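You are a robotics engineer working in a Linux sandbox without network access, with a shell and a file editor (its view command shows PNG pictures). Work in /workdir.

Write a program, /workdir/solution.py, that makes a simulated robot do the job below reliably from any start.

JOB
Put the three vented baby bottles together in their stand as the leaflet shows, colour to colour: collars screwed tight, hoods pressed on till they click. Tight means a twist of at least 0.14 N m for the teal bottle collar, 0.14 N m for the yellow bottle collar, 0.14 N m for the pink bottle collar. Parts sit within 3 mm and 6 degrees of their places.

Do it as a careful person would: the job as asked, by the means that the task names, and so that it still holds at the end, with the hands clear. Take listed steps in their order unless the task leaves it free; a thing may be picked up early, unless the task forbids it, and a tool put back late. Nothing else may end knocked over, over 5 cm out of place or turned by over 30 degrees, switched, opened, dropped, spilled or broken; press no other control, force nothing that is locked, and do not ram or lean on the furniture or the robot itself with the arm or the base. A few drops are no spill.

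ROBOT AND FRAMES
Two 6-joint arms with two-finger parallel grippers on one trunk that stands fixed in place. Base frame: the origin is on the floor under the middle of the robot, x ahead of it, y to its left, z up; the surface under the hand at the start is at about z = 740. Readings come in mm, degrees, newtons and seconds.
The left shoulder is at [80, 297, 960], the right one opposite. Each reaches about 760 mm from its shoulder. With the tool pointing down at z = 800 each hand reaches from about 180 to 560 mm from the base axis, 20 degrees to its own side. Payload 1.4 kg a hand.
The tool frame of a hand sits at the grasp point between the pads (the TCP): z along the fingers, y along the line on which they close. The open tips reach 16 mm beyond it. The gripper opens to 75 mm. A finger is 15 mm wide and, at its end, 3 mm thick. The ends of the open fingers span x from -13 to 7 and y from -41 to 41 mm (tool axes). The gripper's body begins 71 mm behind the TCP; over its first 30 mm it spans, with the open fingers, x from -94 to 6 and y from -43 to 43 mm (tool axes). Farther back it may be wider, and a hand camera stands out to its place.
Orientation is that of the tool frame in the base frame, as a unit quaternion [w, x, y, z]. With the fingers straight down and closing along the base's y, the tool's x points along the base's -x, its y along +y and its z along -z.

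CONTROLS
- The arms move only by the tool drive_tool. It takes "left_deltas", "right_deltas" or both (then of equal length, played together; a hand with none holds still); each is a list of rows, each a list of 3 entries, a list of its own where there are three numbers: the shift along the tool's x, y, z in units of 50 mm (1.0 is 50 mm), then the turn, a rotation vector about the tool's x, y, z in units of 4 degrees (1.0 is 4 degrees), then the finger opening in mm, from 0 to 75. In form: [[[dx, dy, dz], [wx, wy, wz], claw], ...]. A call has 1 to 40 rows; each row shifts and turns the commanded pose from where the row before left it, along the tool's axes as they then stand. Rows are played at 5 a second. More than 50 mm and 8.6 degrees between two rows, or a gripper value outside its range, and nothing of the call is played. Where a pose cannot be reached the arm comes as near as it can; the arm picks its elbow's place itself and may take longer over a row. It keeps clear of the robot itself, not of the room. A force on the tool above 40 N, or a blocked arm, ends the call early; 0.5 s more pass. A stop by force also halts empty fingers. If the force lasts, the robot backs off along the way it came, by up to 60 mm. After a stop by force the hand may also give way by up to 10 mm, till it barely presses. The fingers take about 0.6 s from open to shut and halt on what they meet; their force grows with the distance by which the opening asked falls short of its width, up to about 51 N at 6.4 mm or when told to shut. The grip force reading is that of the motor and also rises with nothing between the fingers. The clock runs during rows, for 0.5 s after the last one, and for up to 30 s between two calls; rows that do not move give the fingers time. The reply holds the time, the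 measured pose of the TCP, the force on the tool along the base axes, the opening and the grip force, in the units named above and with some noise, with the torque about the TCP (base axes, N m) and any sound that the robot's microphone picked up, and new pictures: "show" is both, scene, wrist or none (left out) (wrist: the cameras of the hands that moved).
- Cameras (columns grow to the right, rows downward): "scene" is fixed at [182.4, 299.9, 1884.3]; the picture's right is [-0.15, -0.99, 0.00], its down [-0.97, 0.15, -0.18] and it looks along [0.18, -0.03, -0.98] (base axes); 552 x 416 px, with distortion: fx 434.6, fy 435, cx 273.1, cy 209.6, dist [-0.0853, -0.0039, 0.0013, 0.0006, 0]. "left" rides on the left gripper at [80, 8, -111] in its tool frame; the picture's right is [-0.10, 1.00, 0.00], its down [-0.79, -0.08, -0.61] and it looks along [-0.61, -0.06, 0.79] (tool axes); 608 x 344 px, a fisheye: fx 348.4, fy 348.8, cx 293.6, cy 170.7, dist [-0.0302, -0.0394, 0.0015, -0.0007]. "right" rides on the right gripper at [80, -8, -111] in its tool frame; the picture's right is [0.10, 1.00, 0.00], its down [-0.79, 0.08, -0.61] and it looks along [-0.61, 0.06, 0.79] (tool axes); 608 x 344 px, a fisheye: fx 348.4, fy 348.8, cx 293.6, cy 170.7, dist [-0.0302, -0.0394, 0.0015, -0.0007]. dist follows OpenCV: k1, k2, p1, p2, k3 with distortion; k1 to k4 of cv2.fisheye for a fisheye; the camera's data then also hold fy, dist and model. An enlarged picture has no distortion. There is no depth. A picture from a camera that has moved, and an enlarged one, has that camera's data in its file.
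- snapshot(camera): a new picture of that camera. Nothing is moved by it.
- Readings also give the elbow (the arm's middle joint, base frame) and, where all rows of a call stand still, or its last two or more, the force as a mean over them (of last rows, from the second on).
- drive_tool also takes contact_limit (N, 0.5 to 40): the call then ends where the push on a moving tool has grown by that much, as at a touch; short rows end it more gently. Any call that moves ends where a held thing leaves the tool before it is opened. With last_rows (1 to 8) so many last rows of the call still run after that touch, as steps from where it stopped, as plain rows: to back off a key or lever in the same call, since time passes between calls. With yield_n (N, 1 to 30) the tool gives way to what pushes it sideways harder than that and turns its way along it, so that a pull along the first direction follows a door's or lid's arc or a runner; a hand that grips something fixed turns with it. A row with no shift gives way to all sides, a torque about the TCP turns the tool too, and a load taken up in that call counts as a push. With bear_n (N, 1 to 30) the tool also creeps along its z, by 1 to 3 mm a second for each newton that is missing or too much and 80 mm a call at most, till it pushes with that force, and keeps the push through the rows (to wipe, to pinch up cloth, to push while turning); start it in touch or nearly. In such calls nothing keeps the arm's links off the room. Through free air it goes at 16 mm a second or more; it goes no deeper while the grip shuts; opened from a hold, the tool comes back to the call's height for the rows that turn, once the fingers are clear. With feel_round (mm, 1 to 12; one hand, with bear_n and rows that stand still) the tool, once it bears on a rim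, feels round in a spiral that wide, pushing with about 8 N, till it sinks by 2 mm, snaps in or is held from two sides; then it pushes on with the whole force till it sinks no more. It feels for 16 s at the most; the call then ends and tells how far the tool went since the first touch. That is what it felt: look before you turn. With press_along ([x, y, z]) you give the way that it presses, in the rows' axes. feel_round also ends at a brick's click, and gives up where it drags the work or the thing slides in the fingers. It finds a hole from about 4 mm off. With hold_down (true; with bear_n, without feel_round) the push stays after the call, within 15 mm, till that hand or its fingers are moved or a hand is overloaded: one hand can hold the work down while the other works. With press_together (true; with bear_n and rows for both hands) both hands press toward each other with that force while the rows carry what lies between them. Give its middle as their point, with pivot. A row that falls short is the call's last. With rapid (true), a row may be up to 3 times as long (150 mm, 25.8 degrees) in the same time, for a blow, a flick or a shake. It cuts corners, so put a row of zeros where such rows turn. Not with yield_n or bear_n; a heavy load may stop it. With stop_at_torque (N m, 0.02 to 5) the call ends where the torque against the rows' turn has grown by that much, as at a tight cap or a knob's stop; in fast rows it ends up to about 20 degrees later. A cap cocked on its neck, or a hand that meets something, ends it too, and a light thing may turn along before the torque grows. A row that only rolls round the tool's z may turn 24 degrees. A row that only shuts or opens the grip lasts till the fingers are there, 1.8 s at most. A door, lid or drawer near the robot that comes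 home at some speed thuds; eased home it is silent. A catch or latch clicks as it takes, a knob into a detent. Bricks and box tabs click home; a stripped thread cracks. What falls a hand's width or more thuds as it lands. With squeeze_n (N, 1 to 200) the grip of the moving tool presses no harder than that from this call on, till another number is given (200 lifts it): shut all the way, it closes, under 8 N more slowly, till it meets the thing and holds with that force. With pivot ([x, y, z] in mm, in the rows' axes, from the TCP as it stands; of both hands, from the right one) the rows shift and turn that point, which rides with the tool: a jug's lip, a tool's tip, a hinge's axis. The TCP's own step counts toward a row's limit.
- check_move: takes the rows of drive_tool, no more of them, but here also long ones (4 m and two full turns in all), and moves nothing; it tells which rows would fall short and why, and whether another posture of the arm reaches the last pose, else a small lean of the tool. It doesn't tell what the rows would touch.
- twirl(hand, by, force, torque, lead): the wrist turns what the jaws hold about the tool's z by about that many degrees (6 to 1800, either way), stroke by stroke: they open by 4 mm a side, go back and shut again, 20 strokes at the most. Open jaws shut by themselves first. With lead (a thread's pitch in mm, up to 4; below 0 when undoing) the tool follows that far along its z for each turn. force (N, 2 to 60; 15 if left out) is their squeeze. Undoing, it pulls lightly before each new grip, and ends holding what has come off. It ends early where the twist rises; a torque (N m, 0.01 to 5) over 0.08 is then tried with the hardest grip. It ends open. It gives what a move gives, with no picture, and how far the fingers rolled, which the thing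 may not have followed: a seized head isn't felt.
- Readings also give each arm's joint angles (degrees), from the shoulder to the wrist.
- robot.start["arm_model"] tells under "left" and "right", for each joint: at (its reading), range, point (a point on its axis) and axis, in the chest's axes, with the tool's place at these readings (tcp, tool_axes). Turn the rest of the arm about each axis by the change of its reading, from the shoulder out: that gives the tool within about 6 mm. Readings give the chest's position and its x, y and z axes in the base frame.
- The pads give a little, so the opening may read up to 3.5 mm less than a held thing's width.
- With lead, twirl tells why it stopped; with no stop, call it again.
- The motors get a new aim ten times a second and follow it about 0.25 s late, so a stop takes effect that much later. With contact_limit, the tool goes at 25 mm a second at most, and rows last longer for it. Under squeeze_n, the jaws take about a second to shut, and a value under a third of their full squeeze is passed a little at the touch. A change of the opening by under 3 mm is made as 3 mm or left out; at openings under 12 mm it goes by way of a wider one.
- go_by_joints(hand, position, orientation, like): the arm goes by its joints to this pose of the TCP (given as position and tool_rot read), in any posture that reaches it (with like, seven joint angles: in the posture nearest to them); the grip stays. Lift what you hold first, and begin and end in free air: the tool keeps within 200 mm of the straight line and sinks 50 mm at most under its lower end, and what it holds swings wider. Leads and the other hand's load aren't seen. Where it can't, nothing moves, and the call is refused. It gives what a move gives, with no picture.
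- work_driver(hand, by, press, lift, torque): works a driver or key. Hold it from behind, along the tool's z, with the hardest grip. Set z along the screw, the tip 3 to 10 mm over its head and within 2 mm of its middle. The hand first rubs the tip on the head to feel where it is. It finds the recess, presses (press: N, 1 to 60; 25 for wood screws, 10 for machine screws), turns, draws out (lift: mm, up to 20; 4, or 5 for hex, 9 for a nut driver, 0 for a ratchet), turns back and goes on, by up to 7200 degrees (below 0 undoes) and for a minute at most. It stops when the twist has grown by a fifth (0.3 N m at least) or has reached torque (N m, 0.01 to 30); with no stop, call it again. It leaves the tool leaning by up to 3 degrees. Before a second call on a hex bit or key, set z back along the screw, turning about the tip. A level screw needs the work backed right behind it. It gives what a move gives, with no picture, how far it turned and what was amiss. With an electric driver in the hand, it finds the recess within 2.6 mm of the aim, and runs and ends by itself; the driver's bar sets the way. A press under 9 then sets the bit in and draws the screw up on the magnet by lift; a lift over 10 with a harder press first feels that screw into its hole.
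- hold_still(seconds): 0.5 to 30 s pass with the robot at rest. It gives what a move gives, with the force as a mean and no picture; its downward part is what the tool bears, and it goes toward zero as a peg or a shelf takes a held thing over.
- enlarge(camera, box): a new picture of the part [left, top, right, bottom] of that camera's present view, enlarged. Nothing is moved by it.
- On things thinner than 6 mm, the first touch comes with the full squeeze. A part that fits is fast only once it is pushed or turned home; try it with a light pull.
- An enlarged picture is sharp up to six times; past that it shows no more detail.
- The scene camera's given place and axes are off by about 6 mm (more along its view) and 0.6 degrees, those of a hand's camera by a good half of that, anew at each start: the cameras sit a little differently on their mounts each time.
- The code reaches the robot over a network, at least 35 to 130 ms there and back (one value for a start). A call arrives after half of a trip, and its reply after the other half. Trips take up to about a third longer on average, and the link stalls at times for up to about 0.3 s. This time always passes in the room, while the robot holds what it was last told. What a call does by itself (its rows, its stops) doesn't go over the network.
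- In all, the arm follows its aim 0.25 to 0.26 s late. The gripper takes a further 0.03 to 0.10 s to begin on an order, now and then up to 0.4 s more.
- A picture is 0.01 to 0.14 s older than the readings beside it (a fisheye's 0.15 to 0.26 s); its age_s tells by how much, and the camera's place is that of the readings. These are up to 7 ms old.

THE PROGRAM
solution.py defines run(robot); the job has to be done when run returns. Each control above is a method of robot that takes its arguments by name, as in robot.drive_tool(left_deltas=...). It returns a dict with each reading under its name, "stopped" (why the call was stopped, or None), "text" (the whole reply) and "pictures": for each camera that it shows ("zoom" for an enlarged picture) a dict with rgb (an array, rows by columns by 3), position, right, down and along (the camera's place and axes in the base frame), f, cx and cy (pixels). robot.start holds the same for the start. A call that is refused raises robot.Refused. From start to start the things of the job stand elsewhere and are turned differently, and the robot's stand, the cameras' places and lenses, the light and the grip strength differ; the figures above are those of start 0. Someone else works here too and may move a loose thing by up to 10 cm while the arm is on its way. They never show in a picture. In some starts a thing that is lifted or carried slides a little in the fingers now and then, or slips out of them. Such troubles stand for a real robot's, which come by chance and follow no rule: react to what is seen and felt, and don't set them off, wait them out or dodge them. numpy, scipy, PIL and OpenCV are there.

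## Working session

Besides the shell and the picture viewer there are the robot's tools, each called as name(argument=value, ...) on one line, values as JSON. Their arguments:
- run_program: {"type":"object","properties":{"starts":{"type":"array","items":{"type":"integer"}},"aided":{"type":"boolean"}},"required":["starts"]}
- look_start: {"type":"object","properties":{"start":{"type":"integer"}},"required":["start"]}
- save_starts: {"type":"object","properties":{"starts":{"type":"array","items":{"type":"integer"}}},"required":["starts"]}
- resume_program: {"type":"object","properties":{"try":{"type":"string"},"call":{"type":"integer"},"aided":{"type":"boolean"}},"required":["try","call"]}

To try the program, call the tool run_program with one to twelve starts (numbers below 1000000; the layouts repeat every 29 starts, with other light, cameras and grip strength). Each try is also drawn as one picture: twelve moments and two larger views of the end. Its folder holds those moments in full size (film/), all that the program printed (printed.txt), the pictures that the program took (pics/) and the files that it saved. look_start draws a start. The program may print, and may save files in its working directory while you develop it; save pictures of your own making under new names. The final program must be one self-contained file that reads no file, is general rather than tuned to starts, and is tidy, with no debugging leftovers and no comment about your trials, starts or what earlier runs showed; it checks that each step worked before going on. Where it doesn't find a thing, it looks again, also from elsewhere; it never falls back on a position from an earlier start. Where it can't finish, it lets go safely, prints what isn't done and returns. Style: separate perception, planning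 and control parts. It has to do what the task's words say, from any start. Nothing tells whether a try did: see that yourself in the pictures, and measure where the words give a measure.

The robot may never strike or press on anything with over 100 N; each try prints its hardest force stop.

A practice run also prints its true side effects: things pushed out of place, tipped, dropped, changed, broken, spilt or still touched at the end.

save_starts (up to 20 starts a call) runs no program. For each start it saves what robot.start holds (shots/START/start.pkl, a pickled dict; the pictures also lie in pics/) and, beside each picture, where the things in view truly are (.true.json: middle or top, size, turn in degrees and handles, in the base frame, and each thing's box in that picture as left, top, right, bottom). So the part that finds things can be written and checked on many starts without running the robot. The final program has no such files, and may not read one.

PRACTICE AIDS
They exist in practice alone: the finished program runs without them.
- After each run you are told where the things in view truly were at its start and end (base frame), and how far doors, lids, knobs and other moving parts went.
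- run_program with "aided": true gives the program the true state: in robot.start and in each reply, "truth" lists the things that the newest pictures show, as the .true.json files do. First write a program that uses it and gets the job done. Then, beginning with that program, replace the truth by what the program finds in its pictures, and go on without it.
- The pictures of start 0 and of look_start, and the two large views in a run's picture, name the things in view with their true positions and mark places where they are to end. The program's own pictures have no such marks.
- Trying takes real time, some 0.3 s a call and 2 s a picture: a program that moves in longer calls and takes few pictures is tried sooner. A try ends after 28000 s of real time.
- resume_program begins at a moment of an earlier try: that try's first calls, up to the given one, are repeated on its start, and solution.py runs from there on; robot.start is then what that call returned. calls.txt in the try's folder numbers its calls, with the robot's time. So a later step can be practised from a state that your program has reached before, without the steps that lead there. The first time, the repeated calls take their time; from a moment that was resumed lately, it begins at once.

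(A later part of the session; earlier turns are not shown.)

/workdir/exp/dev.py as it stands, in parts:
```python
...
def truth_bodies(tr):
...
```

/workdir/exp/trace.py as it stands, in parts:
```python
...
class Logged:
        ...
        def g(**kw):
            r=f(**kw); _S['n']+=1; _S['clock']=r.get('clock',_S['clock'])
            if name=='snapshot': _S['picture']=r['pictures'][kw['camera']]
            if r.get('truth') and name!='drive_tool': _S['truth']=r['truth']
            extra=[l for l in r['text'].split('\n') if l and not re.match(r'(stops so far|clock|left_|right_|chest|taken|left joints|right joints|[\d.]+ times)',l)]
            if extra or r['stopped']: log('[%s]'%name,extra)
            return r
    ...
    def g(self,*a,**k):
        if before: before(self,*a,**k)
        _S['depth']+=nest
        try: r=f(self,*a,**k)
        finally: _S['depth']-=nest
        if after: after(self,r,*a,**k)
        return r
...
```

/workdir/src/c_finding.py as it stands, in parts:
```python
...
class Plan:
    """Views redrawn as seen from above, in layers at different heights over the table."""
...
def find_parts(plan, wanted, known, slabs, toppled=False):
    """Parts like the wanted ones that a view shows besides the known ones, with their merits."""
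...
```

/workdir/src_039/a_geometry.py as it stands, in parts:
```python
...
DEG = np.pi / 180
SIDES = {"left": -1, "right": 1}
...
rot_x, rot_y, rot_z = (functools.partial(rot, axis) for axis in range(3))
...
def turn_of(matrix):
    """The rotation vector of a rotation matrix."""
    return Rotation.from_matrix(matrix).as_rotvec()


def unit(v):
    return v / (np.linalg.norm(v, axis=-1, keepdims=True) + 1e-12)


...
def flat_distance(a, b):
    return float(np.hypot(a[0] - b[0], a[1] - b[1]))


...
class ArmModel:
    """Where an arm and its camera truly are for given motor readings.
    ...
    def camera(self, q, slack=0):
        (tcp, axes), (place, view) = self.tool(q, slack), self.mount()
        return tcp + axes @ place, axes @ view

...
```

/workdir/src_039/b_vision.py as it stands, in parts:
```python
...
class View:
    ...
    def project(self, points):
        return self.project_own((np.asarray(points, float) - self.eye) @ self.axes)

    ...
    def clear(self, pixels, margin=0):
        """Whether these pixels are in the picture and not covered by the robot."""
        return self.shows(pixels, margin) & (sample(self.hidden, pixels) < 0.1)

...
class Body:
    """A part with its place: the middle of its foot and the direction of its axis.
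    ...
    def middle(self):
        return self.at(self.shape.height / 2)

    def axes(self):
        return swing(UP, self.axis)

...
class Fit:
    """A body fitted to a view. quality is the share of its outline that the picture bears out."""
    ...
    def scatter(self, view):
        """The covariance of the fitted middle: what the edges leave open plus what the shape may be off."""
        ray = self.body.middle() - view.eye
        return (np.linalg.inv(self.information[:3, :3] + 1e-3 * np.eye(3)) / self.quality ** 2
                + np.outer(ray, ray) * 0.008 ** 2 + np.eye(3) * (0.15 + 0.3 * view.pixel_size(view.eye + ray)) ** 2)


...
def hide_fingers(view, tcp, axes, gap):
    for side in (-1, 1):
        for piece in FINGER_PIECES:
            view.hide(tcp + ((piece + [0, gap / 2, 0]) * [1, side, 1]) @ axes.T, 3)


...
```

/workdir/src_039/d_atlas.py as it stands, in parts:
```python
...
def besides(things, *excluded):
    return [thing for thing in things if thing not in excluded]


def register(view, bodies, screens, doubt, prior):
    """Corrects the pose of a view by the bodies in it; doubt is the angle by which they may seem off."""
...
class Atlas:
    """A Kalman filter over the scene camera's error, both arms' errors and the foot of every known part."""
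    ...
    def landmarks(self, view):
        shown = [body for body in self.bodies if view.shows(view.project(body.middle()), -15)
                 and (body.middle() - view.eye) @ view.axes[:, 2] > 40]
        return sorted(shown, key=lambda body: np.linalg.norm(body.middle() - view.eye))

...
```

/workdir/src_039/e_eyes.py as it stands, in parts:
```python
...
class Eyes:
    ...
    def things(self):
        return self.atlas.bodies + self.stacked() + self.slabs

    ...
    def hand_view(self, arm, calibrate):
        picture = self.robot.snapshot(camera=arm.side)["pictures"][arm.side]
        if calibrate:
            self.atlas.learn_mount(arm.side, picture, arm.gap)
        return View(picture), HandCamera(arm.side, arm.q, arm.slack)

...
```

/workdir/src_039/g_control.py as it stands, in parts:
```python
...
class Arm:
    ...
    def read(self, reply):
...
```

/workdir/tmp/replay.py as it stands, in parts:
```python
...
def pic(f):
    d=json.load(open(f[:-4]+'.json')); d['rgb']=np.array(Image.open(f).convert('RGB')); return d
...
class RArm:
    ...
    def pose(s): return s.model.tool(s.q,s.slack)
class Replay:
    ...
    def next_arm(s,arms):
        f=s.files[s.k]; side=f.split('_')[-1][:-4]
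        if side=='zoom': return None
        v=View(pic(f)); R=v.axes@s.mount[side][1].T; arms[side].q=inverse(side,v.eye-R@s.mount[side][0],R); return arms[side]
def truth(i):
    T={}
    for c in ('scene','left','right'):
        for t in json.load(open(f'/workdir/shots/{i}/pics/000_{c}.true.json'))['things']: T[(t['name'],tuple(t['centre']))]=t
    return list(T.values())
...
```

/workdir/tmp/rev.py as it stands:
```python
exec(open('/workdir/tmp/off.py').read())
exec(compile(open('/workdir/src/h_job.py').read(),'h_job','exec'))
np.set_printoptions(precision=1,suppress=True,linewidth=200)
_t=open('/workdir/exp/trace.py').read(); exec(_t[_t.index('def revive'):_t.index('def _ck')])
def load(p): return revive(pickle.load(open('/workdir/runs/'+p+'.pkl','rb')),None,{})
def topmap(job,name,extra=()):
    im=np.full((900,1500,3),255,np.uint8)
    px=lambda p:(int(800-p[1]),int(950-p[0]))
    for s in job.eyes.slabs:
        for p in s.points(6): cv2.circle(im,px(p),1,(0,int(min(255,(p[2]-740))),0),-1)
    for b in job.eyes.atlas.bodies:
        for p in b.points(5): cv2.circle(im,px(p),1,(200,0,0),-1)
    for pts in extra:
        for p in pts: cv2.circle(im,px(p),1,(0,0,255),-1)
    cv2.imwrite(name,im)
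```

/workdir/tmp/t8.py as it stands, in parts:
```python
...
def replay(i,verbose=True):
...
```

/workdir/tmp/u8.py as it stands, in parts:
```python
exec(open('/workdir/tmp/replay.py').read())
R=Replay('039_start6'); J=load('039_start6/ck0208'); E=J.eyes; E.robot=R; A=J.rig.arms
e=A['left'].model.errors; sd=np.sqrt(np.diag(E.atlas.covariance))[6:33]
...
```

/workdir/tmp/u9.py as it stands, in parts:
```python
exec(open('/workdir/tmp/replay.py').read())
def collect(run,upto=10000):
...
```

```bash
cd /workdir && cat > tmp/u10.py <<'EOF'
exec(open('/workdir/tmp/rev.py').read())
from scipy.optimize import least_squares
np.set_printoptions(precision=2,linewidth=220)
MID=np.array([0,20,90,60,0,0])*DEG
class M(ArmModel):
    x=np.zeros(12)
    def bend(s,q,slack): return ArmModel.bend(s,q,slack)+s.x[:6]*(q-MID)+s.x[6:12]*(q-MID)**2
def fit(i,side,free,verbose=False):
    O,e0=pickle.load(open(f'tmp/obs_{i}.pkl','rb')); O=[o for o in O if o[1]==side]
    if len(O)<60: return
    q=np.array([o[2] for o in O]); seen=np.array([o[3] for o in O]); P=np.array([o[5] for o in O])
    keys={k:n for n,k in enumerate(dict.fromkeys(map(tuple,P)))}; idx=[keys[tuple(p)] for p in P]
    L=np.array([np.linalg.cholesky(np.linalg.inv(o[4]+np.eye(3)*(.3**2+(np.linalg.norm(o[3])*.12*DEG)**2))).T for o in O]); m=M(side)
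    def raw(z):
        m.errors=z[:27]; m.x=z[27:39]*free; eye,ax=m.camera(q); return np.einsum('ni,nij->nj',P+np.c_[z[39:].reshape(-1,2),np.zeros(len(keys))][idx]-eye,ax)-seen
    def f(z): return np.r_[np.einsum('nij,nj->ni',L,raw(z)).ravel(),(z[:27]-M.EXPECTED)/M.SPREAD,z[27:39]/.05,z[39:]/.4]
    r=least_squares(f,np.r_[e0[side],np.zeros(12+2*len(keys))],loss='soft_l1',x_scale=np.r_[M.SPREAD,np.full(12,.02),np.ones(2*len(keys))]); z=r.x
    res=raw(z); d=np.linalg.norm(seen,axis=1); ang=np.linalg.norm(np.cross(res,unit(seen)),axis=1)/d/DEG
    print(i,side,len(O),'cost %.0f'%r.cost,'ang',np.percentile(ang,[50,90,99]),'off',z[:6]/DEG,'flex',z[6:10]/DEG,'scale%',(z[27:39]*free*100)[free>0])
    if verbose:
        for n in sorted({o[0] for o in O}):
            k=[j for j,o in enumerate(O) if o[0]==n]; print(n,(q[k[0]]/DEG).round(),len(k),(res[k]/d[k,None]).mean(0)/DEG)
if __name__=='__main__':
  for i in (6,5,4,14,16,18,1,2):
    for side in SIDES:
        fit(i,side,np.zeros(12)); fit(i,side,np.r_[np.ones(6),np.zeros(6)])
EOF
python3 tmp/u10.py
```

```text
6 left 167 cost 162 ang [0.21 0.34 0.6 ] off [-0.32  1.19 -0.94  5.97 -0.1  -0.84] flex [0.03 0.17 0.66 0.99] scale% []
6 left 167 cost 156 ang [0.2  0.32 0.55] off [-0.43  2.   -0.77  5.11 -0.08 -0.86] flex [-0.01  0.2   0.83  1.32] scale% [-0.57  0.12 -0.12  0.46  0.26 -0.35]
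5 left 127 cost 92 ang [0.14 0.26 0.4 ] off [ 0.61 -0.05  0.41 -0.65  2.46  2.67] flex [0.03 0.08 0.28 0.09] scale% []
5 left 127 cost 88 ang [0.13 0.26 0.4 ] off [ 0.54  0.39  0.44 -0.72  2.42  2.62] flex [0.01 0.04 0.21 0.69] scale% [-0.32 -0.62 -0.57 -0.39  0.75 -0.31]
4 left 244 cost 163 ang [0.15 0.3  0.46] off [-0.24  0.12 -0.05 -3.19 -0.81  4.35] flex [0.03 0.06 0.11 0.81] scale% []
4 left 244 cost 160 ang [0.14 0.3  0.46] off [-0.23  0.13  0.38 -3.43 -0.8   4.35] flex [0.04 0.   0.2  1.  ] scale% [ 0.   -0.27 -0.03  0.33  0.51  0.26]
14 left 222 cost 132 ang [0.12 0.26 0.45] off [ 0.11 -0.38  0.02  1.5   0.12 -2.  ] flex [0.05 0.05 0.24 0.8 ] scale% []
14 left 222 cost 122 ang [0.11 0.26 0.48] off [ 0.01  0.65 -0.    1.07  0.13 -2.02] flex [0.01 0.01 0.51 0.49] scale% [-0.41 -0.23 -0.29  0.17 -0.67  0.2 ]
16 left 64 cost 48 ang [0.15 0.34 0.54] off [ 0.36  0.88 -0.65  1.46  0.71  0.74] flex [0.02 0.01 0.43 0.5 ] scale% []
16 left 64 cost 46 ang [0.13 0.33 0.54] off [ 0.23  1.16 -1.03  1.61  0.77  0.75] flex [ 0.01 -0.    0.34  1.42] scale% [-0.54 -0.2  -0.15 -0.37  1.05 -0.15]
16 right 98 cost 63 ang [0.13 0.3  0.55] off [-0.06  0.34  0.34 -1.24 -0.22  0.52] flex [0.05 0.03 0.41 1.2 ] scale% []
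16 right 98 cost 62 ang [0.13 0.3  0.58] off [-0.04  0.83  0.42 -1.38 -0.22  0.52] flex [0.   0.01 0.44 1.41] scale% [-0.12  0.16 -0.25 -0.04  0.32 -0.12]
18 left 238 cost 223 ang [0.18 0.37 0.57] off [-0.28 -0.04  0.31  1.96 -1.22 -4.3 ] flex [0.04 0.12 0.27 0.79] scale% []
18 left 238 cost 211 ang [0.17 0.37 0.58] off [-0.33  0.53  0.65  1.33 -1.19 -4.36] flex [0.02 0.04 0.61 1.68] scale% [-0.45 -0.66 -0.37  0.21  1.02  0.23]
1 left 203 cost 121 ang [0.14 0.25 0.37] off [ 0.03  0.54  0.23  1.39  0.18 -1.62] flex [0.03 0.03 0.31 0.71] scale% []
1 left 203 cost 119 ang [0.14 0.25 0.36] off [-0.01  0.55  0.42  1.23  0.16 -1.63] flex [ 0.05 -0.01  0.32  1.3 ] scale% [-0.11 -0.62 -0.13  0.09  0.93 -0.08]
2 left 279 cost 234 ang [0.17 0.38 0.59] off [-0.88  0.36  0.17  2.45 -2.58  0.13] flex [0.04 0.1  0.27 1.14] scale% []
2 left 279 cost 231 ang [0.17 0.37 0.58] off [-0.88  1.04  0.44  2.16 -2.59  0.13] flex [-0.01  0.07  0.45  1.33] scale% [-0.02  0.29 -0.31  0.16  0.24 -0.03]
```

```bash
cd /workdir && cat > tmp/u11.py <<'EOF'
exec(open('/workdir/tmp/u10.py').read().split("if __name__")[0])
fit(6,'left',np.zeros(12),True)
EOF
python3 tmp/u11.py | tail -42; sed -n 208,216p runs/039_start6/calls.txt; cat runs/039_start6/pics/$(ls runs/039_start6/pics | grep json | grep -v ^000 | sort -n | sed -n 76p)
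```

```text
82 [ 10.  -3. 114.  60.  -0.  -1.] 3 [-0.05 -0.11  0.27]
85 [ 12.  -1. 125.  42.   0.   1.] 3 [-0.13 -0.03  0.08]
91 [-63.  20.  90.  60.  -0. -19.] 1 [-0.01 -0.12 -0.2 ]
93 [-47.  25.  99.  42.   3.  14.] 1 [-0.04  0.05 -0.07]
95 [-47.  25. 100.  40.   3.  14.] 1 [-0.01  0.06 -0.  ]
97 [-47.  25. 100.  40.   3.  14.] 1 [ 0.05 -0.1  -0.07]
100 [-47.  29. 103.  35.   3.  14.] 1 [-0.09  0.01 -0.1 ]
103 [-46.  21.  96.  49.   3.  15.] 2 [-0.28 -0.11 -0.01]
105 [-11.   6. 108.  43.  -1.  -2.] 4 [-0.23  0.13  0.22]
108 [-10.  26.  92.  48.   1.   3.] 4 [-0.14  0.03  0.04]
115 [-68.  16.  95.  59.   2.  25.] 3 [-0.2 -0.2 -0.2]
117 [-55.  36.  81.  48.   1.   6.] 2 [-0.23  0.04 -0.02]
119 [-55.  37.  81.  47.   1.   6.] 1 [-0.22  0.01 -0.09]
121 [-55.  37.  82.  46.   1.   6.] 1 [-0.02 -0.04 -0.12]
127 [-54.  33.  77.  56.   2.   6.] 4 [-0.21 -0.08  0.05]
129 [ 29.  -3. 119.  40.  -1.   0.] 2 [ 0.07 -0.13  0.11]
132 [ 31.   7. 111.  40.  -0.   2.] 2 [-0.09 -0.03  0.17]
141 [-35.   4. 101.  53.   1.   2.] 3 [0.13 0.15 0.04]
143 [-35.   8. 114.  38.   1.   2.] 2 [0.12 0.15 0.01]
146 [-35.   8. 114.  37.   1.   2.] 2 [-0.05  0.12  0.03]
148 [-35.  10. 114.  37.   1.   2.] 2 [0.14 0.19 0.1 ]
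151 [-34.   3. 105.  53.   1.   3.] 4 [-0.15  0.06  0.07]
153 [-6. 26. 84. 46. -0. -1.] 4 [-0.22  0.14  0.11]
156 [-5. 37. 70. 52.  1.  2.] 4 [ 0.24 -0.38 -0.32]
164 [-63.  12. 100.  57.   1.  -1.] 1 [-0.   -0.22 -0.24]
166 [-46.  14.  89.  54.  -0.  -3.] 3 [-0.34  0.28  0.03]
168 [-46.  18. 102.  40.  -1.  -3.] 2 [0.12 0.2  0.06]
170 [-47.  18. 102.  40.  -1.  -3.] 2 [0.25 0.04 0.07]
173 [-47.  19. 102.  40.  -1.  -3.] 1 [-0.04  0.18  0.03]
175 [-47.  19. 100.  42.  -1.  -3.] 1 [-0.01 -0.05  0.1 ]
178 [-47.  19. 100.  42.  -1.  -3.] 1 [0.07 0.04 0.2 ]
181 [-47.  21. 100.  42.  -1.  -3.] 1 [0.1  0.23 0.03]
183 [-46.  27.  89.  54.  -1.  -3.] 1 [-0.3  -0.02  0.  ]
190 [-47.  27.  89.  53.  -1.  -3.] 1 [-0.02 -0.1   0.01]
194 [-46.  28.  89.  54.  -1.  -3.] 1 [-0.21 -0.   -0.16]
196 [-46.  34.  78.  64.  -0.  -3.] 1 [-0.14  0.01  0.06]
199 [-46.  34.  78.  65.  -0.  -3.] 1 [ 0.02 -0.07  0.08]
204 [-46.  38.  58.  82.  -0.  -3.] 3 [ 0.3   0.03 -0.13]
206 [-47.  20.  80.  70.   1.  -3.] 2 [ 0.17 -0.26 -0.08]
208 [-65.  -2. 114.  46. -26. -58.] 3 [ 0.19 -0.19  0.13]
210 [  4.  28.  88.  29. -13. -23.] 1 [-0.11  0.48  0.32]
237 [25. 47. 55. 61. 29. 71.] 3 [-0.53 -0.06  0.04]
208 413.7 s snapshot
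209 419.6 s drive_tool
210 419.7 s snapshot
211 421.3 s drive_tool
212 423.9 s drive_tool
213 424.8 s drive_tool
214 428.0 s drive_tool
215 428.1 s snapshot
216 429.5 s drive_tool
{"position": [271.7, 85.9, 1003.6], "right": [0.7512, 0.6599, 0.0097], "down": [0.49, -0.5676, 0.6615], "along": [0.4421, -0.4922, -0.7498], "f": 348.4, "cx": 293.6, "cy": 170.7, "fy": 348.8, "dist": [-0.0302, -0.0394, 0.0015, -0.0007], "model": "fisheye", "age_s": 0.155}
```

```bash
cd /workdir && cat > tmp/u11.py <<'EOF'
exec(open('/workdir/tmp/replay.py').read())
exec(open('/workdir/tmp/u10.py').read().split("if __name__")[0].split('\n',1)[1].replace("    if verbose:","    globals()['Z']=z\n    if verbose:"))
fit(6,'left',np.zeros(12)); print(Z[6:27])
R=Replay('039_start6'); J=load('039_start6/ck0208'); E=J.eyes; E.robot=R; A=J.rig.arms
calls=[l.split() for l in open('runs/039_start6/calls.txt') if l[0].isdigit()]
for n in (210,215,220,225):
    R.k=sum(c[-1] in('snapshot','enlarge') for c in calls[:n-1]); arm=R.next_arm(A); 
    view,cam=E.hand_view(arm,False)
    for e in (E.atlas.state[6:33],Z[:27]):
      view.eye,view.axes=cam.pose(e)
      f=find_parts(Plan([view]),[Body('vent',None,[0,0,0])],[],[]); 
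      for b in f: g=Fit(view,b,spread=(30,30,30),reaches=(5,3,3,2,2,1.5)); print(n,arm.q/DEG,b.foot,'free',g.body.foot,g.quality,'px',view.project(g.body.middle()))
EOF
python3 tmp/u11.py
```

```text
6 left 167 cost 162 ang [0.21 0.34 0.6 ] off [-0.32  1.19 -0.94  5.97 -0.1  -0.84] flex [0.03 0.17 0.66 0.99] scale% []
[ 0.    0.    0.01  0.02  0.    0.    0.    0.    0.    0.   25.12  1.32 -5.97  0.   -0.02 -0.52  0.18  0.68  0.    0.   -0.  ]
210 [  4.42  28.28  87.66  28.69 -13.43 -23.  ] [606.44 417.13 739.61] free [609.51 419.14 736.96] 0.8498703837394714 px [311.    54.18]
210 [  4.42  28.28  87.66  28.69 -13.43 -23.  ] [612.77 406.22 739.66] free [615.15 407.75 737.61] 0.8489757180213928 px [311.08  54.13]
215 [10.62 42.94 57.25 55.74 -0.2  -0.37] [621.3  414.97 740.14] free [619.56 414.59 742.01] 0.7578842639923096 px [300.44  78.01]
215 [10.62 42.94 57.25 55.74 -0.2  -0.37] [628.3  403.85 740.17] free [625.7  403.34 742.93] 0.7891034483909607 px [300.66  77.9 ]
220 [ 9.67 26.58 90.9  24.53 -1.06 -0.31] [607.85 416.53 739.72] free [609.76 417.02 738.27] 0.7193623781204224 px [309.86  50.31]
220 [ 9.67 26.58 90.9  24.53 -1.06 -0.31] [614.35 405.46 739.79] free [615.82 405.81 738.69] 0.7097586989402771 px [310.09  50.25]
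225 [10.56 43.14 56.99 56.1  -0.51 -0.4 ] [621.59 415.21 740.1 ] free [619.9  414.87 742.03] 0.7464790940284729 px [299.49  80.33]
225 [10.56 43.14 56.99 56.1  -0.51 -0.4 ] [628.55 404.13 740.17] free [626.06 403.67 742.92] 0.7345132827758789 px [299.77  80.2 ]
```

```bash
cd /workdir && cat > tmp/u12.py <<'EOF'
exec(open('/workdir/tmp/replay.py').read())
np.set_printoptions(precision=2,linewidth=220)
def collect(run,upto=10000):
    R=Replay(run); TB=truth_bodies([t for t in truth(R.i) if t['tilt']<2]); 
    cks=sorted(int(f[-8:-4]) for f in glob.glob(f'/workdir/runs/{run}/ck*.pkl'))
    calls=[l.split() for l in open(f'runs/{run}/calls.txt') if l[0].isdigit()]; out=[]; cur=None; k=-1; last={}
    for n,c in enumerate(calls,1):
        if c[-1] not in('snapshot','enlarge'): continue
        k+=1
        if c[-1]=='enlarge' or n>upto or k>=len(R.files): continue
        ck=max([x for x in cks if x<n],default=cks[0])
        if ck!=cur: J=load(f'{run}/ck{ck:04d}'); E=J.eyes; E.robot=R; cur=ck
        R.k=k; arm=R.next_arm(J.rig.arms); arm.slack=np.zeros(6); age=pic(R.files[k])['age_s']
        dq=arm.q-last.get(arm.side,arm.q); last[arm.side]=arm.q
        if np.abs(dq).max()<8*DEG: continue
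        view,cam=E.hand_view(arm,False); view.eye,view.axes=cam.pose(E.atlas.state[Atlas.COLUMNS[arm.side]]); hide_fingers(view,*arm.pose(),60)
        B=[b for b in E.atlas.landmarks(view)[:8] if view.clear(view.project(b.middle()),15)]
        if not B: continue
        a0=view.axes; register(view,B,E.things(),1*DEG,np.diag(1/np.r_[.1,.1,.1,.03,.03,.003]**2))
        good=sum(Fit(view,b,besides(E.things(),b),spread=(.5,.5,.5),reaches=(2,1.5)).quality>.6 for b in B)
        err=turn_of(view.axes@a0.T)@rot_z(arm.q[0])/DEG
        out.append((R.i,n,arm.side,arm.q,dq,err,good,age))
        if good and np.abs(err).max()>.6: print(R.i,n,arm.side,(arm.q/DEG).round(),(dq/DEG).round(),err,good,len(B),age,flush=True)
    pickle.dump(out,open(f'tmp/err_{R.i}.pkl','wb')); print(run,len(out),flush=True)
for run in sys.argv[1:]: collect(run,260 if run.endswith(('t6','t5','t10')) else 600)
EOF
(python3 tmp/u12.py 039_start6 039_start5 039_start4 039_start14 039_start10 > tmp/u9a.txt 2>&1 &); python3 tmp/u12.py 039_start16 039_start18 038_start1 038_start2; sleep 5; cat tmp/u9a.txt
```

```text
16 33 left [ 2. 44. 70. 32. 11. 17.] [ 5.  9. -6. -5. 13. 20.] [-0.75 -0.61 -0.88] 1 1 0.167
16 42 left [-42.  39.  67.  57.   3.   9.] [-45.  -5.  -3.  24.  -8.  -7.] [-0.39 -0.35 -0.61] 3 6 0.16
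16 44 left [-33.  51.  62.  32.  -2.  -3.] [  9.  12.  -6. -24.  -5. -12.] [-1.63  0.54 -0.  ] 3 3 0.165
16 125 left [-33.  43.  54.  41.  -2.  -4.] [  9.   4. -12. -16.  -5. -13.] [-1.44  0.71  0.7 ] 2 2 0.183
16 127 left [-33.  44.  69.  25.  -2.  -3.] [ -0.   1.  16. -16.   0.   0.] [ 1.29 -1.11 -0.41] 1 2 0.158
16 159 right [28. 31. 88. 28.  1.  4.] [  0.   3.  12. -14.  -0.   1.] [ 0.95 -0.52 -1.26] 1 1 0.192
16 207 right [ 59.  20.  91.  54.  -9. -26.] [ 36.  29. -46.  53.  -7. -25.] [-1.12 -0.25  1.24] 1 1 0.188
16 217 right [43. 50. 48. 66.  2. 11.] [-16.  23. -64.  56.  17.  32.] [ 1.25 -0.66 -1.23] 1 1 0.192
16 258 right [27. 42. 64. 53.  1.  3.] [-15.  13. -19.   1.  -2. -10.] [ 0.9   0.78 -1.87] 1 1 0.202
16 274 right [28. 34. 66. 59.  1.  3.] [ 0. -8. -3. 11. -0. -0.] [-1.24 -0.    1.14] 1 1 0.188
16 337 left [-40.  49.  48.  56. -24. -41.] [ -6.   4.  -6.  -7. -23. -39.] [-1.87  0.31  1.71] 1 1 0.155
16 422 right [43. 49. 50. 65.  2. 11.] [ 23.  35. -91. 118.  53.   7.] [-1.15  0.91  0.9 ] 1 1 0.198
16 451 right [27. 42. 59. 59.  1.  3.] [-15.  12. -22.   5.  -2. -10.] [ 1.06  0.34 -1.52] 1 1 0.183
16 453 right [28. 42. 69. 48.  1.  4.] [  1.   0.   9. -11.   0.   1.] [ 1.27  0.31 -1.5 ] 1 1 0.201
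16 467 right [28. 36. 64. 60.  1.  3.] [ 0. -8. -4. 11. -0. -0.] [ 0.98  0.3  -1.51] 1 1 0.175
16 472 right [ 22.  50.  40.  81. -21. -66.] [ 16.  14. -36.  17.  10.  15.] [-0.18 -0.76  1.83] 1 1 0.174
16 536 right [42. 30. 82. 52.  3. 13.] [ 21.  13. -48.  74.  60.  50.] [ 0.93 -0.86 -1.54] 1 2 0.185
16 554 right [-20.  33.  97.  37.  -0.  -3.] [ -2.  23. -12.  -9.  -1.  -4.] [-0.77 -0.19  1.6 ] 1 1 0.177
039_start16 82
18 33 left [  5.   8. 128.   3. -11. -11.] [ -4.   6.   8. -21. -11. -14.] [-0.35 -0.72 -0.28] 5 6 0.151
18 42 left [-22.  53.  61.  24.  -1.   2.] [  2.  11.  -1. -37. -12. -38.] [-1.42 -0.06 -0.55] 3 3 0.166
18 66 left [-14.  51.  62.  31.   4.   8.] [  9.  12.  -6. -23.  -1.  -7.] [-0.25 -0.22 -0.69] 3 3 0.153
18 115 left [-23.  42.  62.  25.  -7.  -3.] [  1.  -1.   2. -35. -19. -43.] [ 1.76 -1.   -1.4 ] 1 1 0.165
18 138 left [-16.  43.  55.  41.  -9.  -8.] [  7.   4. -14. -13. -14. -23.] [-1.62  1.1   0.86] 1 1 0.18
18 148 left [-18.  32.  79.  29. -11. -10.] [ -2. -13.   8.   5.  -1.  -2.] [ 1.42 -0.54 -0.78] 1 2 0.179
18 164 left [-6. 43. 52. 48.  1.  4.] [ -7.   9. -25.  -4.   4.  13.] [ 1.07 -1.44 -0.89] 2 2 0.152
18 186 left [-21.  52.  51.  33.  -1.   2.] [ -1.   7.  -5. -30.   9.  35.] [ 1.84 -1.01 -0.37] 1 1 0.159
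18 267 left [-16.  43.  62.  33.  -9.  -8.] [ -9.   3.  -4. -22.  -7.   1.] [ 1.68 -1.17 -0.85] 1 1 0.174
18 279 left [-18.  33.  79.  28. -11. -10.] [ -2. -13.   8.   5.  -1.  -2.] [ 1.28 -0.39 -0.4 ] 2 2 0.155
18 413 left [-6. 42. 62. 40.  1.  4.] [ -7.   8. -14. -11.   4.  13.] [ 0.9  -1.18 -0.56] 2 2 0.152
18 551 right [32. 64. 44. 17. -4.  2.] [  0.   0.  11. -10.   0.   0.] [ 0.69  1.04 -0.85] 1 1 0.255
18 599 left [-35.  47.  58.  53. -23. -46.] [-21.  16. -28.  21. -38. -74.] [-1.04 -0.7   1.33] 1 1 0.16
039_start18 93
1 35 left [ 23.  17. 123.  23.  -0.   2.] [  0.  11.   4. -16.   0.   1.] [ 0.37 -0.38 -1.79] 1 2 0.181
1 90 left [ 30.  -5. 130.  47.  -4. -28.] [  3.   2.  11. -17.  -4. -28.] [ 0.3   0.57 -1.34] 1 1 0.201
1 115 left [ 23.  38.  69.  59.  -9. -34.] [  2.  11. -15.   7.  -2. -12.] [ 0.19  0.48 -2.21] 1 1 0.195
1 117 left [ 25.  45.  73.  48.  -9. -32.] [  2.   7.   4. -11.   0.   2.] [-0.57 -0.11 -0.71] 1 1 0.176
1 141 left [ 11. -10. 146.  33. -13. -52.] [  5.  10.  11. -21.   0.   5.] [ 0.37  0.78 -1.26] 1 1 0.197
1 192 right [ 6. 38. 88. 35.  1.  2.] [ -1.  15.   1. -21.  -0.  -1.] [0.06 0.86 0.19] 3 3 0.178
1 194 right [ 6. 51. 82. 29.  1.  2.] [ 0. 13. -6. -6.  0.  0.] [0.36 1.22 0.58] 2 2 0.17
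1 251 left [-55.  52.  90.  43.  31. -75.] [ -5.   4.   7. -15.   1.  -6.] [ 0.71 -0.17  0.02] 1 2 0.179
1 259 left [  1.  23. 104.  53.  30. -87.] [ 13.  19.  -7.  -9.  32. -35.] [-0.42  0.58  1.66] 1 2 0.202
1 282 left [  8.  27.  91.  70.  33. -78.] [  6.  -2. -13.  19.  -1.   8.] [-0.51 -0.66 -1.64] 1 2 0.175
1 292 right [ -5.   1. 141.  26.  16.  43.] [  5.   2.  25. -40.  15.  39.] [-0.96  0.66  1.49] 1 1 0.174
1 294 right [ -9.  18. 142.   6.  15.  39.] [ -4.  17.   1. -19.  -1.  -4.] [-0.71  0.57  1.46] 1 1 0.186
1 407 left [-42.  15.  98.  63.   2.  29.] [ 15. -22.  -8.  43.   2.  30.] [ 1.    0.31 -1.47] 1 3 0.203
1 428 left [-32.  32.  70.  78. -15. -97.] [ 11.  11. -20.  15.   1. -24.] [ 0.48 -0.83  1.28] 1 1 0.192
1 430 left [-30.  33.  85.  62. -15. -94.] [  2.   1.  15. -16.  -0.   2.] [ 0.1  -0.82  1.26] 2 2 0.204
1 509 left [-67.  50.  67.  32.   1.   1.] [  0.   6.  12. -29.  -0.   1.] [ 1.24 -0.24 -1.37] 1 1 0.2
1 541 left [-34.  14.  99.  61. -16. -74.] [-16.  18. -21.  29. -16. -75.] [ 0.35  1.11 -1.22] 2 3 0.198
1 546 left [-19.  25.  96.  57. -15. -89.] [  3.   2.  13. -15.   0.   3.] [-0.07  0.81 -1.61] 1 1 0.177
038_start1 116
2 33 left [24. 25. 94. 43.  2. -2.] [ 1. 12. -5. -5. -0. -2.] [-0.73 -0.02 -0.63] 6 6 0.171
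2 128 left [ 18.  26.  97.  29. -37. -53.] [-23.  -2.   7.   1. -39. -54.] [ 0.73  1.06 -0.17] 1 2 0.172
2 166 left [35. 63. 43. 36.  0. -1.] [  0.  16. -17.   1.   0.   0.] [-0.09  0.15 -0.74] 1 1 0.157
2 196 left [41. 39. 98. -1. -2. -9.] [ -1. -13.  55. -67.  -4. -10.] [ 1.66  0.39 -0.32] 1 1 0.166
2 198 left [ 41.  54.  82.  -1.  -2. -10.] [  1.  16. -16.   1.  -0.  -1.] [ 1.25  0.32 -1.03] 1 1 0.179
2 238 right [ 15.  63.  73.  54. -40.  38.] [  5.   6.   6. -13.  -3.   6.] [-0.92 -0.74 -0.25] 2 5 0.199
2 258 left [-29.  41.  62.  57.   3.  -2.] [ 19.   8. -61.  77.  -0.   4.] [ 0.5  -0.11  0.66] 5 5 0.162
2 300 left [ 5. 29. 83. 49.  1. -3.] [ 18.  17. -22.   6.   3.  14.] [-0.93  0.52  1.28] 1 2 0.168
2 311 left [ 5. 25. 79. 59.  2. -3.] [-0. -7. -7. 14. -0. -0.] [-0.73  0.54  1.26] 1 2 0.161
2 318 left [-30.  26. 125.  10.   4.   4.] [ -1.  14.   0. -15.   0.  -1.] [ 0.65 -0.21  0.62] 2 4 0.182
2 369 left [-20.  -3. 124.  15.  -3.  -7.] [ -1. -16.   3.  13.  -1.  -1.] [-0.85  0.42  0.6 ] 3 4 0.172
2 396 left [-18.  55.  58.  50. -14. -48.] [  5.  11.   2. -15.  -4.  -1.] [-1.06 -1.05  0.81] 1 3 0.176
2 398 left [-16.  65.  53.  43. -13. -45.] [ 2. 10. -4. -7.  0.  3.] [-0.1 -0.3 -0.7] 1 1 0.15
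2 412 left [-6. 21. 91. 43.  2. -1.] [ 19.   9. -16.   0.   4.  16.] [-1.13  1.19  1.2 ] 1 2 0.169
2 414 left [-6. 23. 98. 33.  2. -2.] [ -0.   2.   7. -10.   1.  -1.] [ 1.39 -1.8  -0.53] 1 2 0.159
2 430 left [ -9.  33.  70.  75. -13. -88.] [  9.  18. -30.  22.  -2. -39.] [ 1.16 -0.74  1.88] 1 1 0.155
2 432 left [ -6.  34.  84.  59. -13. -85.] [  3.   2.  14. -16.  -0.   3.] [-1.32 -0.74  1.34] 1 2 0.159
2 574 left [-23.  11. 126.   9.  27. -97.] [  -6.  -22.   40.  -38.   14. -138.] [-1.24  0.12  1.06] 1 2 0.166
038_start2 125
6 156 left [-5. 37. 70. 52.  1.  2.] [  1.  11. -14.   6.   1.   3.] [-0.16  1.07  0.16] 2 4 0.17
6 210 left [  4.  28.  88.  29. -13. -23.] [ 69.  31. -26. -17.  13.  35.] [-0.14 -1.02 -1.2 ] 1 1 0.178
6 225 left [11. 43. 57. 56. -1. -0.] [  1.  17. -34.  32.   1.  -0.] [0.7  2.39 0.75] 1 1 0.184
6 235 left [11. 43. 56. 56. -0. -0.] [  1.  17. -35.  32.   0.  -0.] [-0.1   3.12  2.  ] 1 1 0.184
6 237 left [25. 47. 55. 61. 29. 71.] [14.  4. -2.  5. 30. 72.] [0.24 1.38 0.08] 3 5 0.158
6 242 left [  4.  29.  86.  29. -13. -23.] [-21. -18.  32. -33. -43. -94.] [ 0.37 -1.45 -1.58] 1 1 0.186
6 247 left [10. 43. 58. 55. -0. -0.] [  6.  13. -29.  26.  13.  23.] [-0.52  2.13  1.64] 1 1 0.165
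6 252 left [  4.  29.  87.  29. -14. -23.] [ -6. -14.  29. -26. -13. -23.] [ 0.01 -1.46 -1.6 ] 1 1 0.168
039_start6 58
5 96 left [-36.  21. 119.  -2. -28. -28.] [  5.   9.  15. -49. -28. -32.] [ 0.62 -0.56 -0.14] 4 4 0.17
5 110 left [-51.  13. 112.  31. -41. -58.] [-21.   8.  -1.   0. -38. -53.] [ 0.65 -0.17  0.22] 6 6 0.19
5 150 left [ 36.  -3. 125.  37.  -2.  -1.] [  3.   2.   4. -10.   1.   4.] [ 0.79 -0.41 -1.48] 1 1 0.187
5 230 right [ 8. 47. 82. 11. -2. -2.] [ -2.  17.  -4. -23.  -4.  -5.] [0.38 0.04 0.71] 2 2 0.168
5 238 right [44. 40. 74. 27. -2. -2.] [-10.   5.   2. -30.   1.   8.] [ 1.4   0.43 -0.37] 1 1 0.161
039_start5 49
4 137 left [ -8.   3. 111.  29.   3.  -2.] [ 14.   3.  -8. -18.  -1.  -6.] [ 1.26 -1.38 -1.19] 1 1 0.229
4 154 left [ 33.  47.  56.  63. -13. -42.] [ -3.   7.  -9.   1. -14. -38.] [ 1.05  1.12 -0.79] 1 1 0.245
4 371 left [-9. 26. 84. 58. -0. -8.] [ 19.  16. -26.  10.   3.  13.] [ 1.3  -1.23 -0.92] 1 2 0.233
039_start4 107
14 33 left [30. 48. 58. 50. -5. -9.] [  0.  22. -33.  20.  -4. -10.] [-0.18 -0.6  -0.7 ] 2 2 0.245
14 81 left [17. 34. 79. 34. -1.  0.] [ 40.   2.  -2. -25.  -6. -32.] [ 1.18 -0.08 -1.23] 1 1 0.261
14 233 right [ 34.  34.  76.  49.  -3. -13.] [ 24.   8. -31.  29.  -3.  -8.] [-0.65  0.48 -0.61] 4 4 0.158
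14 235 right [46. 46. 56. 50. -1. -4.] [ 12.  13. -19.   1.   2.   8.] [-1.4  -0.41  0.82] 2 3 0.156
14 255 right [46. 40. 57. 57. -1. -5.] [-0. -7. -4. 11. -0. -1.] [-1.35  0.41  0.72] 2 3 0.153
14 261 left [-69.  51.  78.   5.  11.  12.] [ -6.  25.  -7. -35.  -4. -15.] [ 0.52 -0.11  0.65] 2 2 0.233
14 269 left [ -5.  -3. 127.  12.  17.  20.] [ 22.   0.   4. -29.  16.  15.] [-0.46  2.15  1.07] 2 3 0.26
14 286 left [-10.  25.  81.  71.  -8. -80.] [ 15.  16. -26.  19.   6. -29.] [-1.09 -0.55  1.69] 1 1 0.229
14 363 left [-5. 50. 66. 48.  5. 20.] [ -7.  18. -12.  -9.  -8. -28.] [-0.71  1.    1.29] 1 2 0.258
14 378 left [-23.  27.  90.  49.  10.  38.] [ -1.   1.   8. -10.   0.  -0.] [ 1.08 -0.91 -0.57] 1 2 0.258
14 481 left [-30.  27.  82.  49.  12.  29.] [ 15.  18. -29.   7.   9.  22.] [ 1.07 -1.53 -0.8 ] 1 3 0.239
14 491 left [-28.  23.  85.  52.  12.  31.] [ 2. -8. -5. 13.  1.  2.] [ 0.95 -0.51 -0.81] 1 2 0.262
14 530 left [-31.  29.  77.  58.   6.  23.] [  3.  18. -28.  14.   7.  25.] [ 1.21 -0.67 -0.95] 1 1 0.245
14 554 left [-47.  30.  79.  66.   1.   6.] [-17.  26. -56.  62. -21. 102.] [-0.56 -0.61  1.73] 1 1 0.248
14 566 left [-31.  28.  77.  59.   6.  24.] [ 1. -7. -7. 14.  0.  1.] [ 1.11 -0.5  -0.96] 1 1 0.233
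039_start14 106
10 88 left [-34.  45.  67.  44.   9.  25.] [ 12.  23. -25.  -1.   7.  17.] [-0.63 -0.32 -0.35] 4 6 0.198
10 199 left [ 25. -25. 131.  60.   0. -15.] [ 51. -57.  63. -12.  17.  53.] [ 1.52 -1.64 -1.17] 1 2 0.197
10 218 left [ 25. -25. 130.  60.  -0. -15.] [ 51. -56.  62. -12.  17.  53.] [-1.05  1.16  1.23] 2 2 0.191
039_start10 65
```

```bash
cd /workdir && cat > tmp/u11.py <<'EOF'
exec(open('/workdir/tmp/replay.py').read())
R=Replay('039_start6'); J=load('039_start6/ck0208'); E=J.eyes; E.robot=R; A=J.rig.arms
calls=[l.split() for l in open('runs/039_start6/calls.txt') if l[0].isdigit()]
O,e0=pickle.load(open('tmp/obs_6.pkl','rb'))
for n in (156,210,215,220,225,230,235,237,242,247,252,257,262):
    if calls[n-1][-1]!='snapshot': continue
    R.k=sum(c[-1] in('snapshot','enlarge') for c in calls[:n-1]); arm=R.next_arm(A); 
    view,cam=E.hand_view(arm,False); view.eye,view.axes=cam.pose(E.atlas.state[6:33]); hide_fingers(view,*arm.pose(),60)
    for b in find_parts(Plan([view]),[Body('vent',None,[0,0,0])],[],[]):
        f=Fit(view,b,spread=(30,30,30),reaches=(5,3,3,2,2,1.5)); print(n,arm.q/DEG,b.foot,[o[6] for o in O if o[0]==n])
        if flat_distance(b.foot,(618,408))<20: O.append((n,arm.side,arm.q,(f.body.middle()-view.eye)@view.axes,view.axes.T@f.scatter(view)@view.axes,np.r_[618,408,783.5],'vent'))
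pickle.dump((O,e0),open('tmp/obs_66.pkl','wb'))
exec(open('/workdir/tmp/u10.py').read().split("if __name__")[0].split('\n',1)[1].replace("sorted({o[0] for o in O})","sorted({o[0] for o in O if o[0]>200})"))
fit(66,'left',np.zeros(12),True); fit(66,'left',np.ones(12),True)
EOF
python3 tmp/u11.py
```

```text
156 [-4.9 37.  70.  51.6  0.5  1.8] [613.9 415.9 739.9] ['vent', 'hood', 'collar', 'teat']
156 [-4.9 37.  70.  51.6  0.5  1.8] [554.9 268.3 739.9] ['vent', 'hood', 'collar', 'teat', 'vent']
210 [  4.4  28.3  87.7  28.7 -13.4 -23. ] [606.4 417.1 739.6] ['vent']
215 [10.6 42.9 57.3 55.7 -0.2 -0.4] [621.3 415.  740.1] []
220 [ 9.7 26.6 90.9 24.5 -1.1 -0.3] [607.9 416.5 739.7] []
225 [10.6 43.1 57.  56.1 -0.5 -0.4] [621.6 415.2 740.1] []
230 [ 9.9 26.4 91.2 24.3 -0.5 -0.3] [608.  416.1 739.9] []
235 [10.7 43.2 56.4 56.2 -0.3 -0.4] [625.9 415.4 740.2] []
237 [24.9 47.  54.9 61.3 29.4 71.1] [620.7 418.3 740. ] ['hood', 'collar', 'collar']
242 [  4.2  29.3  86.5  28.7 -13.4 -23. ] [609.2 415.3 739.8] []
247 [10.5 42.6 57.9 55.1 -0.3 -0.2] [621.  415.5 740.1] []
252 [  4.   29.   86.7  28.7 -13.5 -22.9] [609.2 415.4 739.8] []
257 [10.5 43.1 56.8 56.  -0.4 -0.4] [621.7 415.4 740.2] []
262 [10.  25.7 92.4 23.3 -0.5 -0.3] [607.9 416.7 739.8] []
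66 left 180 cost 259 ang [0.21 0.41 1.61] off [-0.23  1.04 -0.99  6.54 -0.14 -0.79] flex [0.05 0.09 0.67 1.19] scale% []
204 [-46.  38.  58.  82.  -0.  -3.] 3 [ 0.31  0.15 -0.08]
206 [-47.  20.  80.  70.   1.  -3.] 2 [ 0.17 -0.23 -0.01]
208 [-65.  -2. 114.  46. -26. -58.] 3 [ 0.25 -0.28  0.13]
210 [  4.  28.  88.  29. -13. -23.] 2 [-0.44  0.46  0.19]
215 [11. 43. 57. 56. -0. -0.] 1 [ 0.57 -1.32 -0.71]
220 [10. 27. 91. 25. -1. -0.] 1 [-0.14  0.3   0.44]
225 [11. 43. 57. 56. -1. -0.] 1 [ 0.52 -1.37 -0.75]
230 [10. 26. 91. 24. -1. -0.] 1 [-0.03  0.22  0.59]
235 [11. 43. 56. 56. -0. -0.] 1 [ 0.61 -2.05 -0.68]
237 [25. 47. 55. 61. 29. 71.] 4 [-0.71 -0.07 -0.09]
242 [  4.  29.  86.  29. -13. -23.] 1 [-0.09  0.16  0.28]
247 [10. 43. 58. 55. -0. -0.] 1 [ 0.44 -1.29 -0.72]
252 [  4.  29.  87.  29. -14. -23.] 1 [-0.11  0.17  0.18]
257 [10. 43. 57. 56. -0. -0.] 1 [ 0.49 -1.37 -0.79]
262 [10. 26. 92. 23. -1. -0.] 1 [-0.17  0.25  0.47]
66 left 180 cost 187 ang [0.17 0.34 0.79] off [-0.18  1.86 -0.58  6.56 -0.15 -0.76] flex [ 0.02 -0.06  0.55  1.18] scale% [-0.33 -0.9  -1.25 -1.92 -0.35 -0.51 -0.02  0.4   1.14 -3.8  -0.13  0.3 ]
204 [-46.  38.  58.  82.  -0.  -3.] 3 [ 0.29  0.15 -0.34]
206 [-47.  20.  80.  70.   1.  -3.] 2 [ 0.16 -0.29 -0.13]
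208 [-65.  -2. 114.  46. -26. -58.] 3 [ 0.26 -0.13  0.08]
210 [  4.  28.  88.  29. -13. -23.] 2 [-0.45  0.18  0.06]
215 [11. 43. 57. 56. -0. -0.] 1 [ 0.73 -0.31 -0.14]
220 [10. 27. 91. 25. -1. -0.] 1 [-0.1  -0.11  0.37]
225 [11. 43. 57. 56. -1. -0.] 1 [ 0.68 -0.35 -0.2 ]
230 [10. 26. 91. 24. -1. -0.] 1 [ 0.02 -0.21  0.51]
235 [11. 43. 56. 56. -0. -0.] 1 [ 0.78 -1.02 -0.11]
237 [25. 47. 55. 61. 29. 71.] 4 [-0.14  0.04  0.01]
242 [  4.  29.  86.  29. -13. -23.] 1 [-0.07 -0.05  0.37]
247 [10. 43. 58. 55. -0. -0.] 1 [ 0.61 -0.3  -0.16]
252 [  4.  29.  87.  29. -14. -23.] 1 [-0.09 -0.03  0.26]
257 [10. 43. 57. 56. -0. -0.] 1 [ 0.65 -0.35 -0.22]
262 [10. 26. 92. 23. -1. -0.] 1 [-0.13 -0.23  0.34]
```

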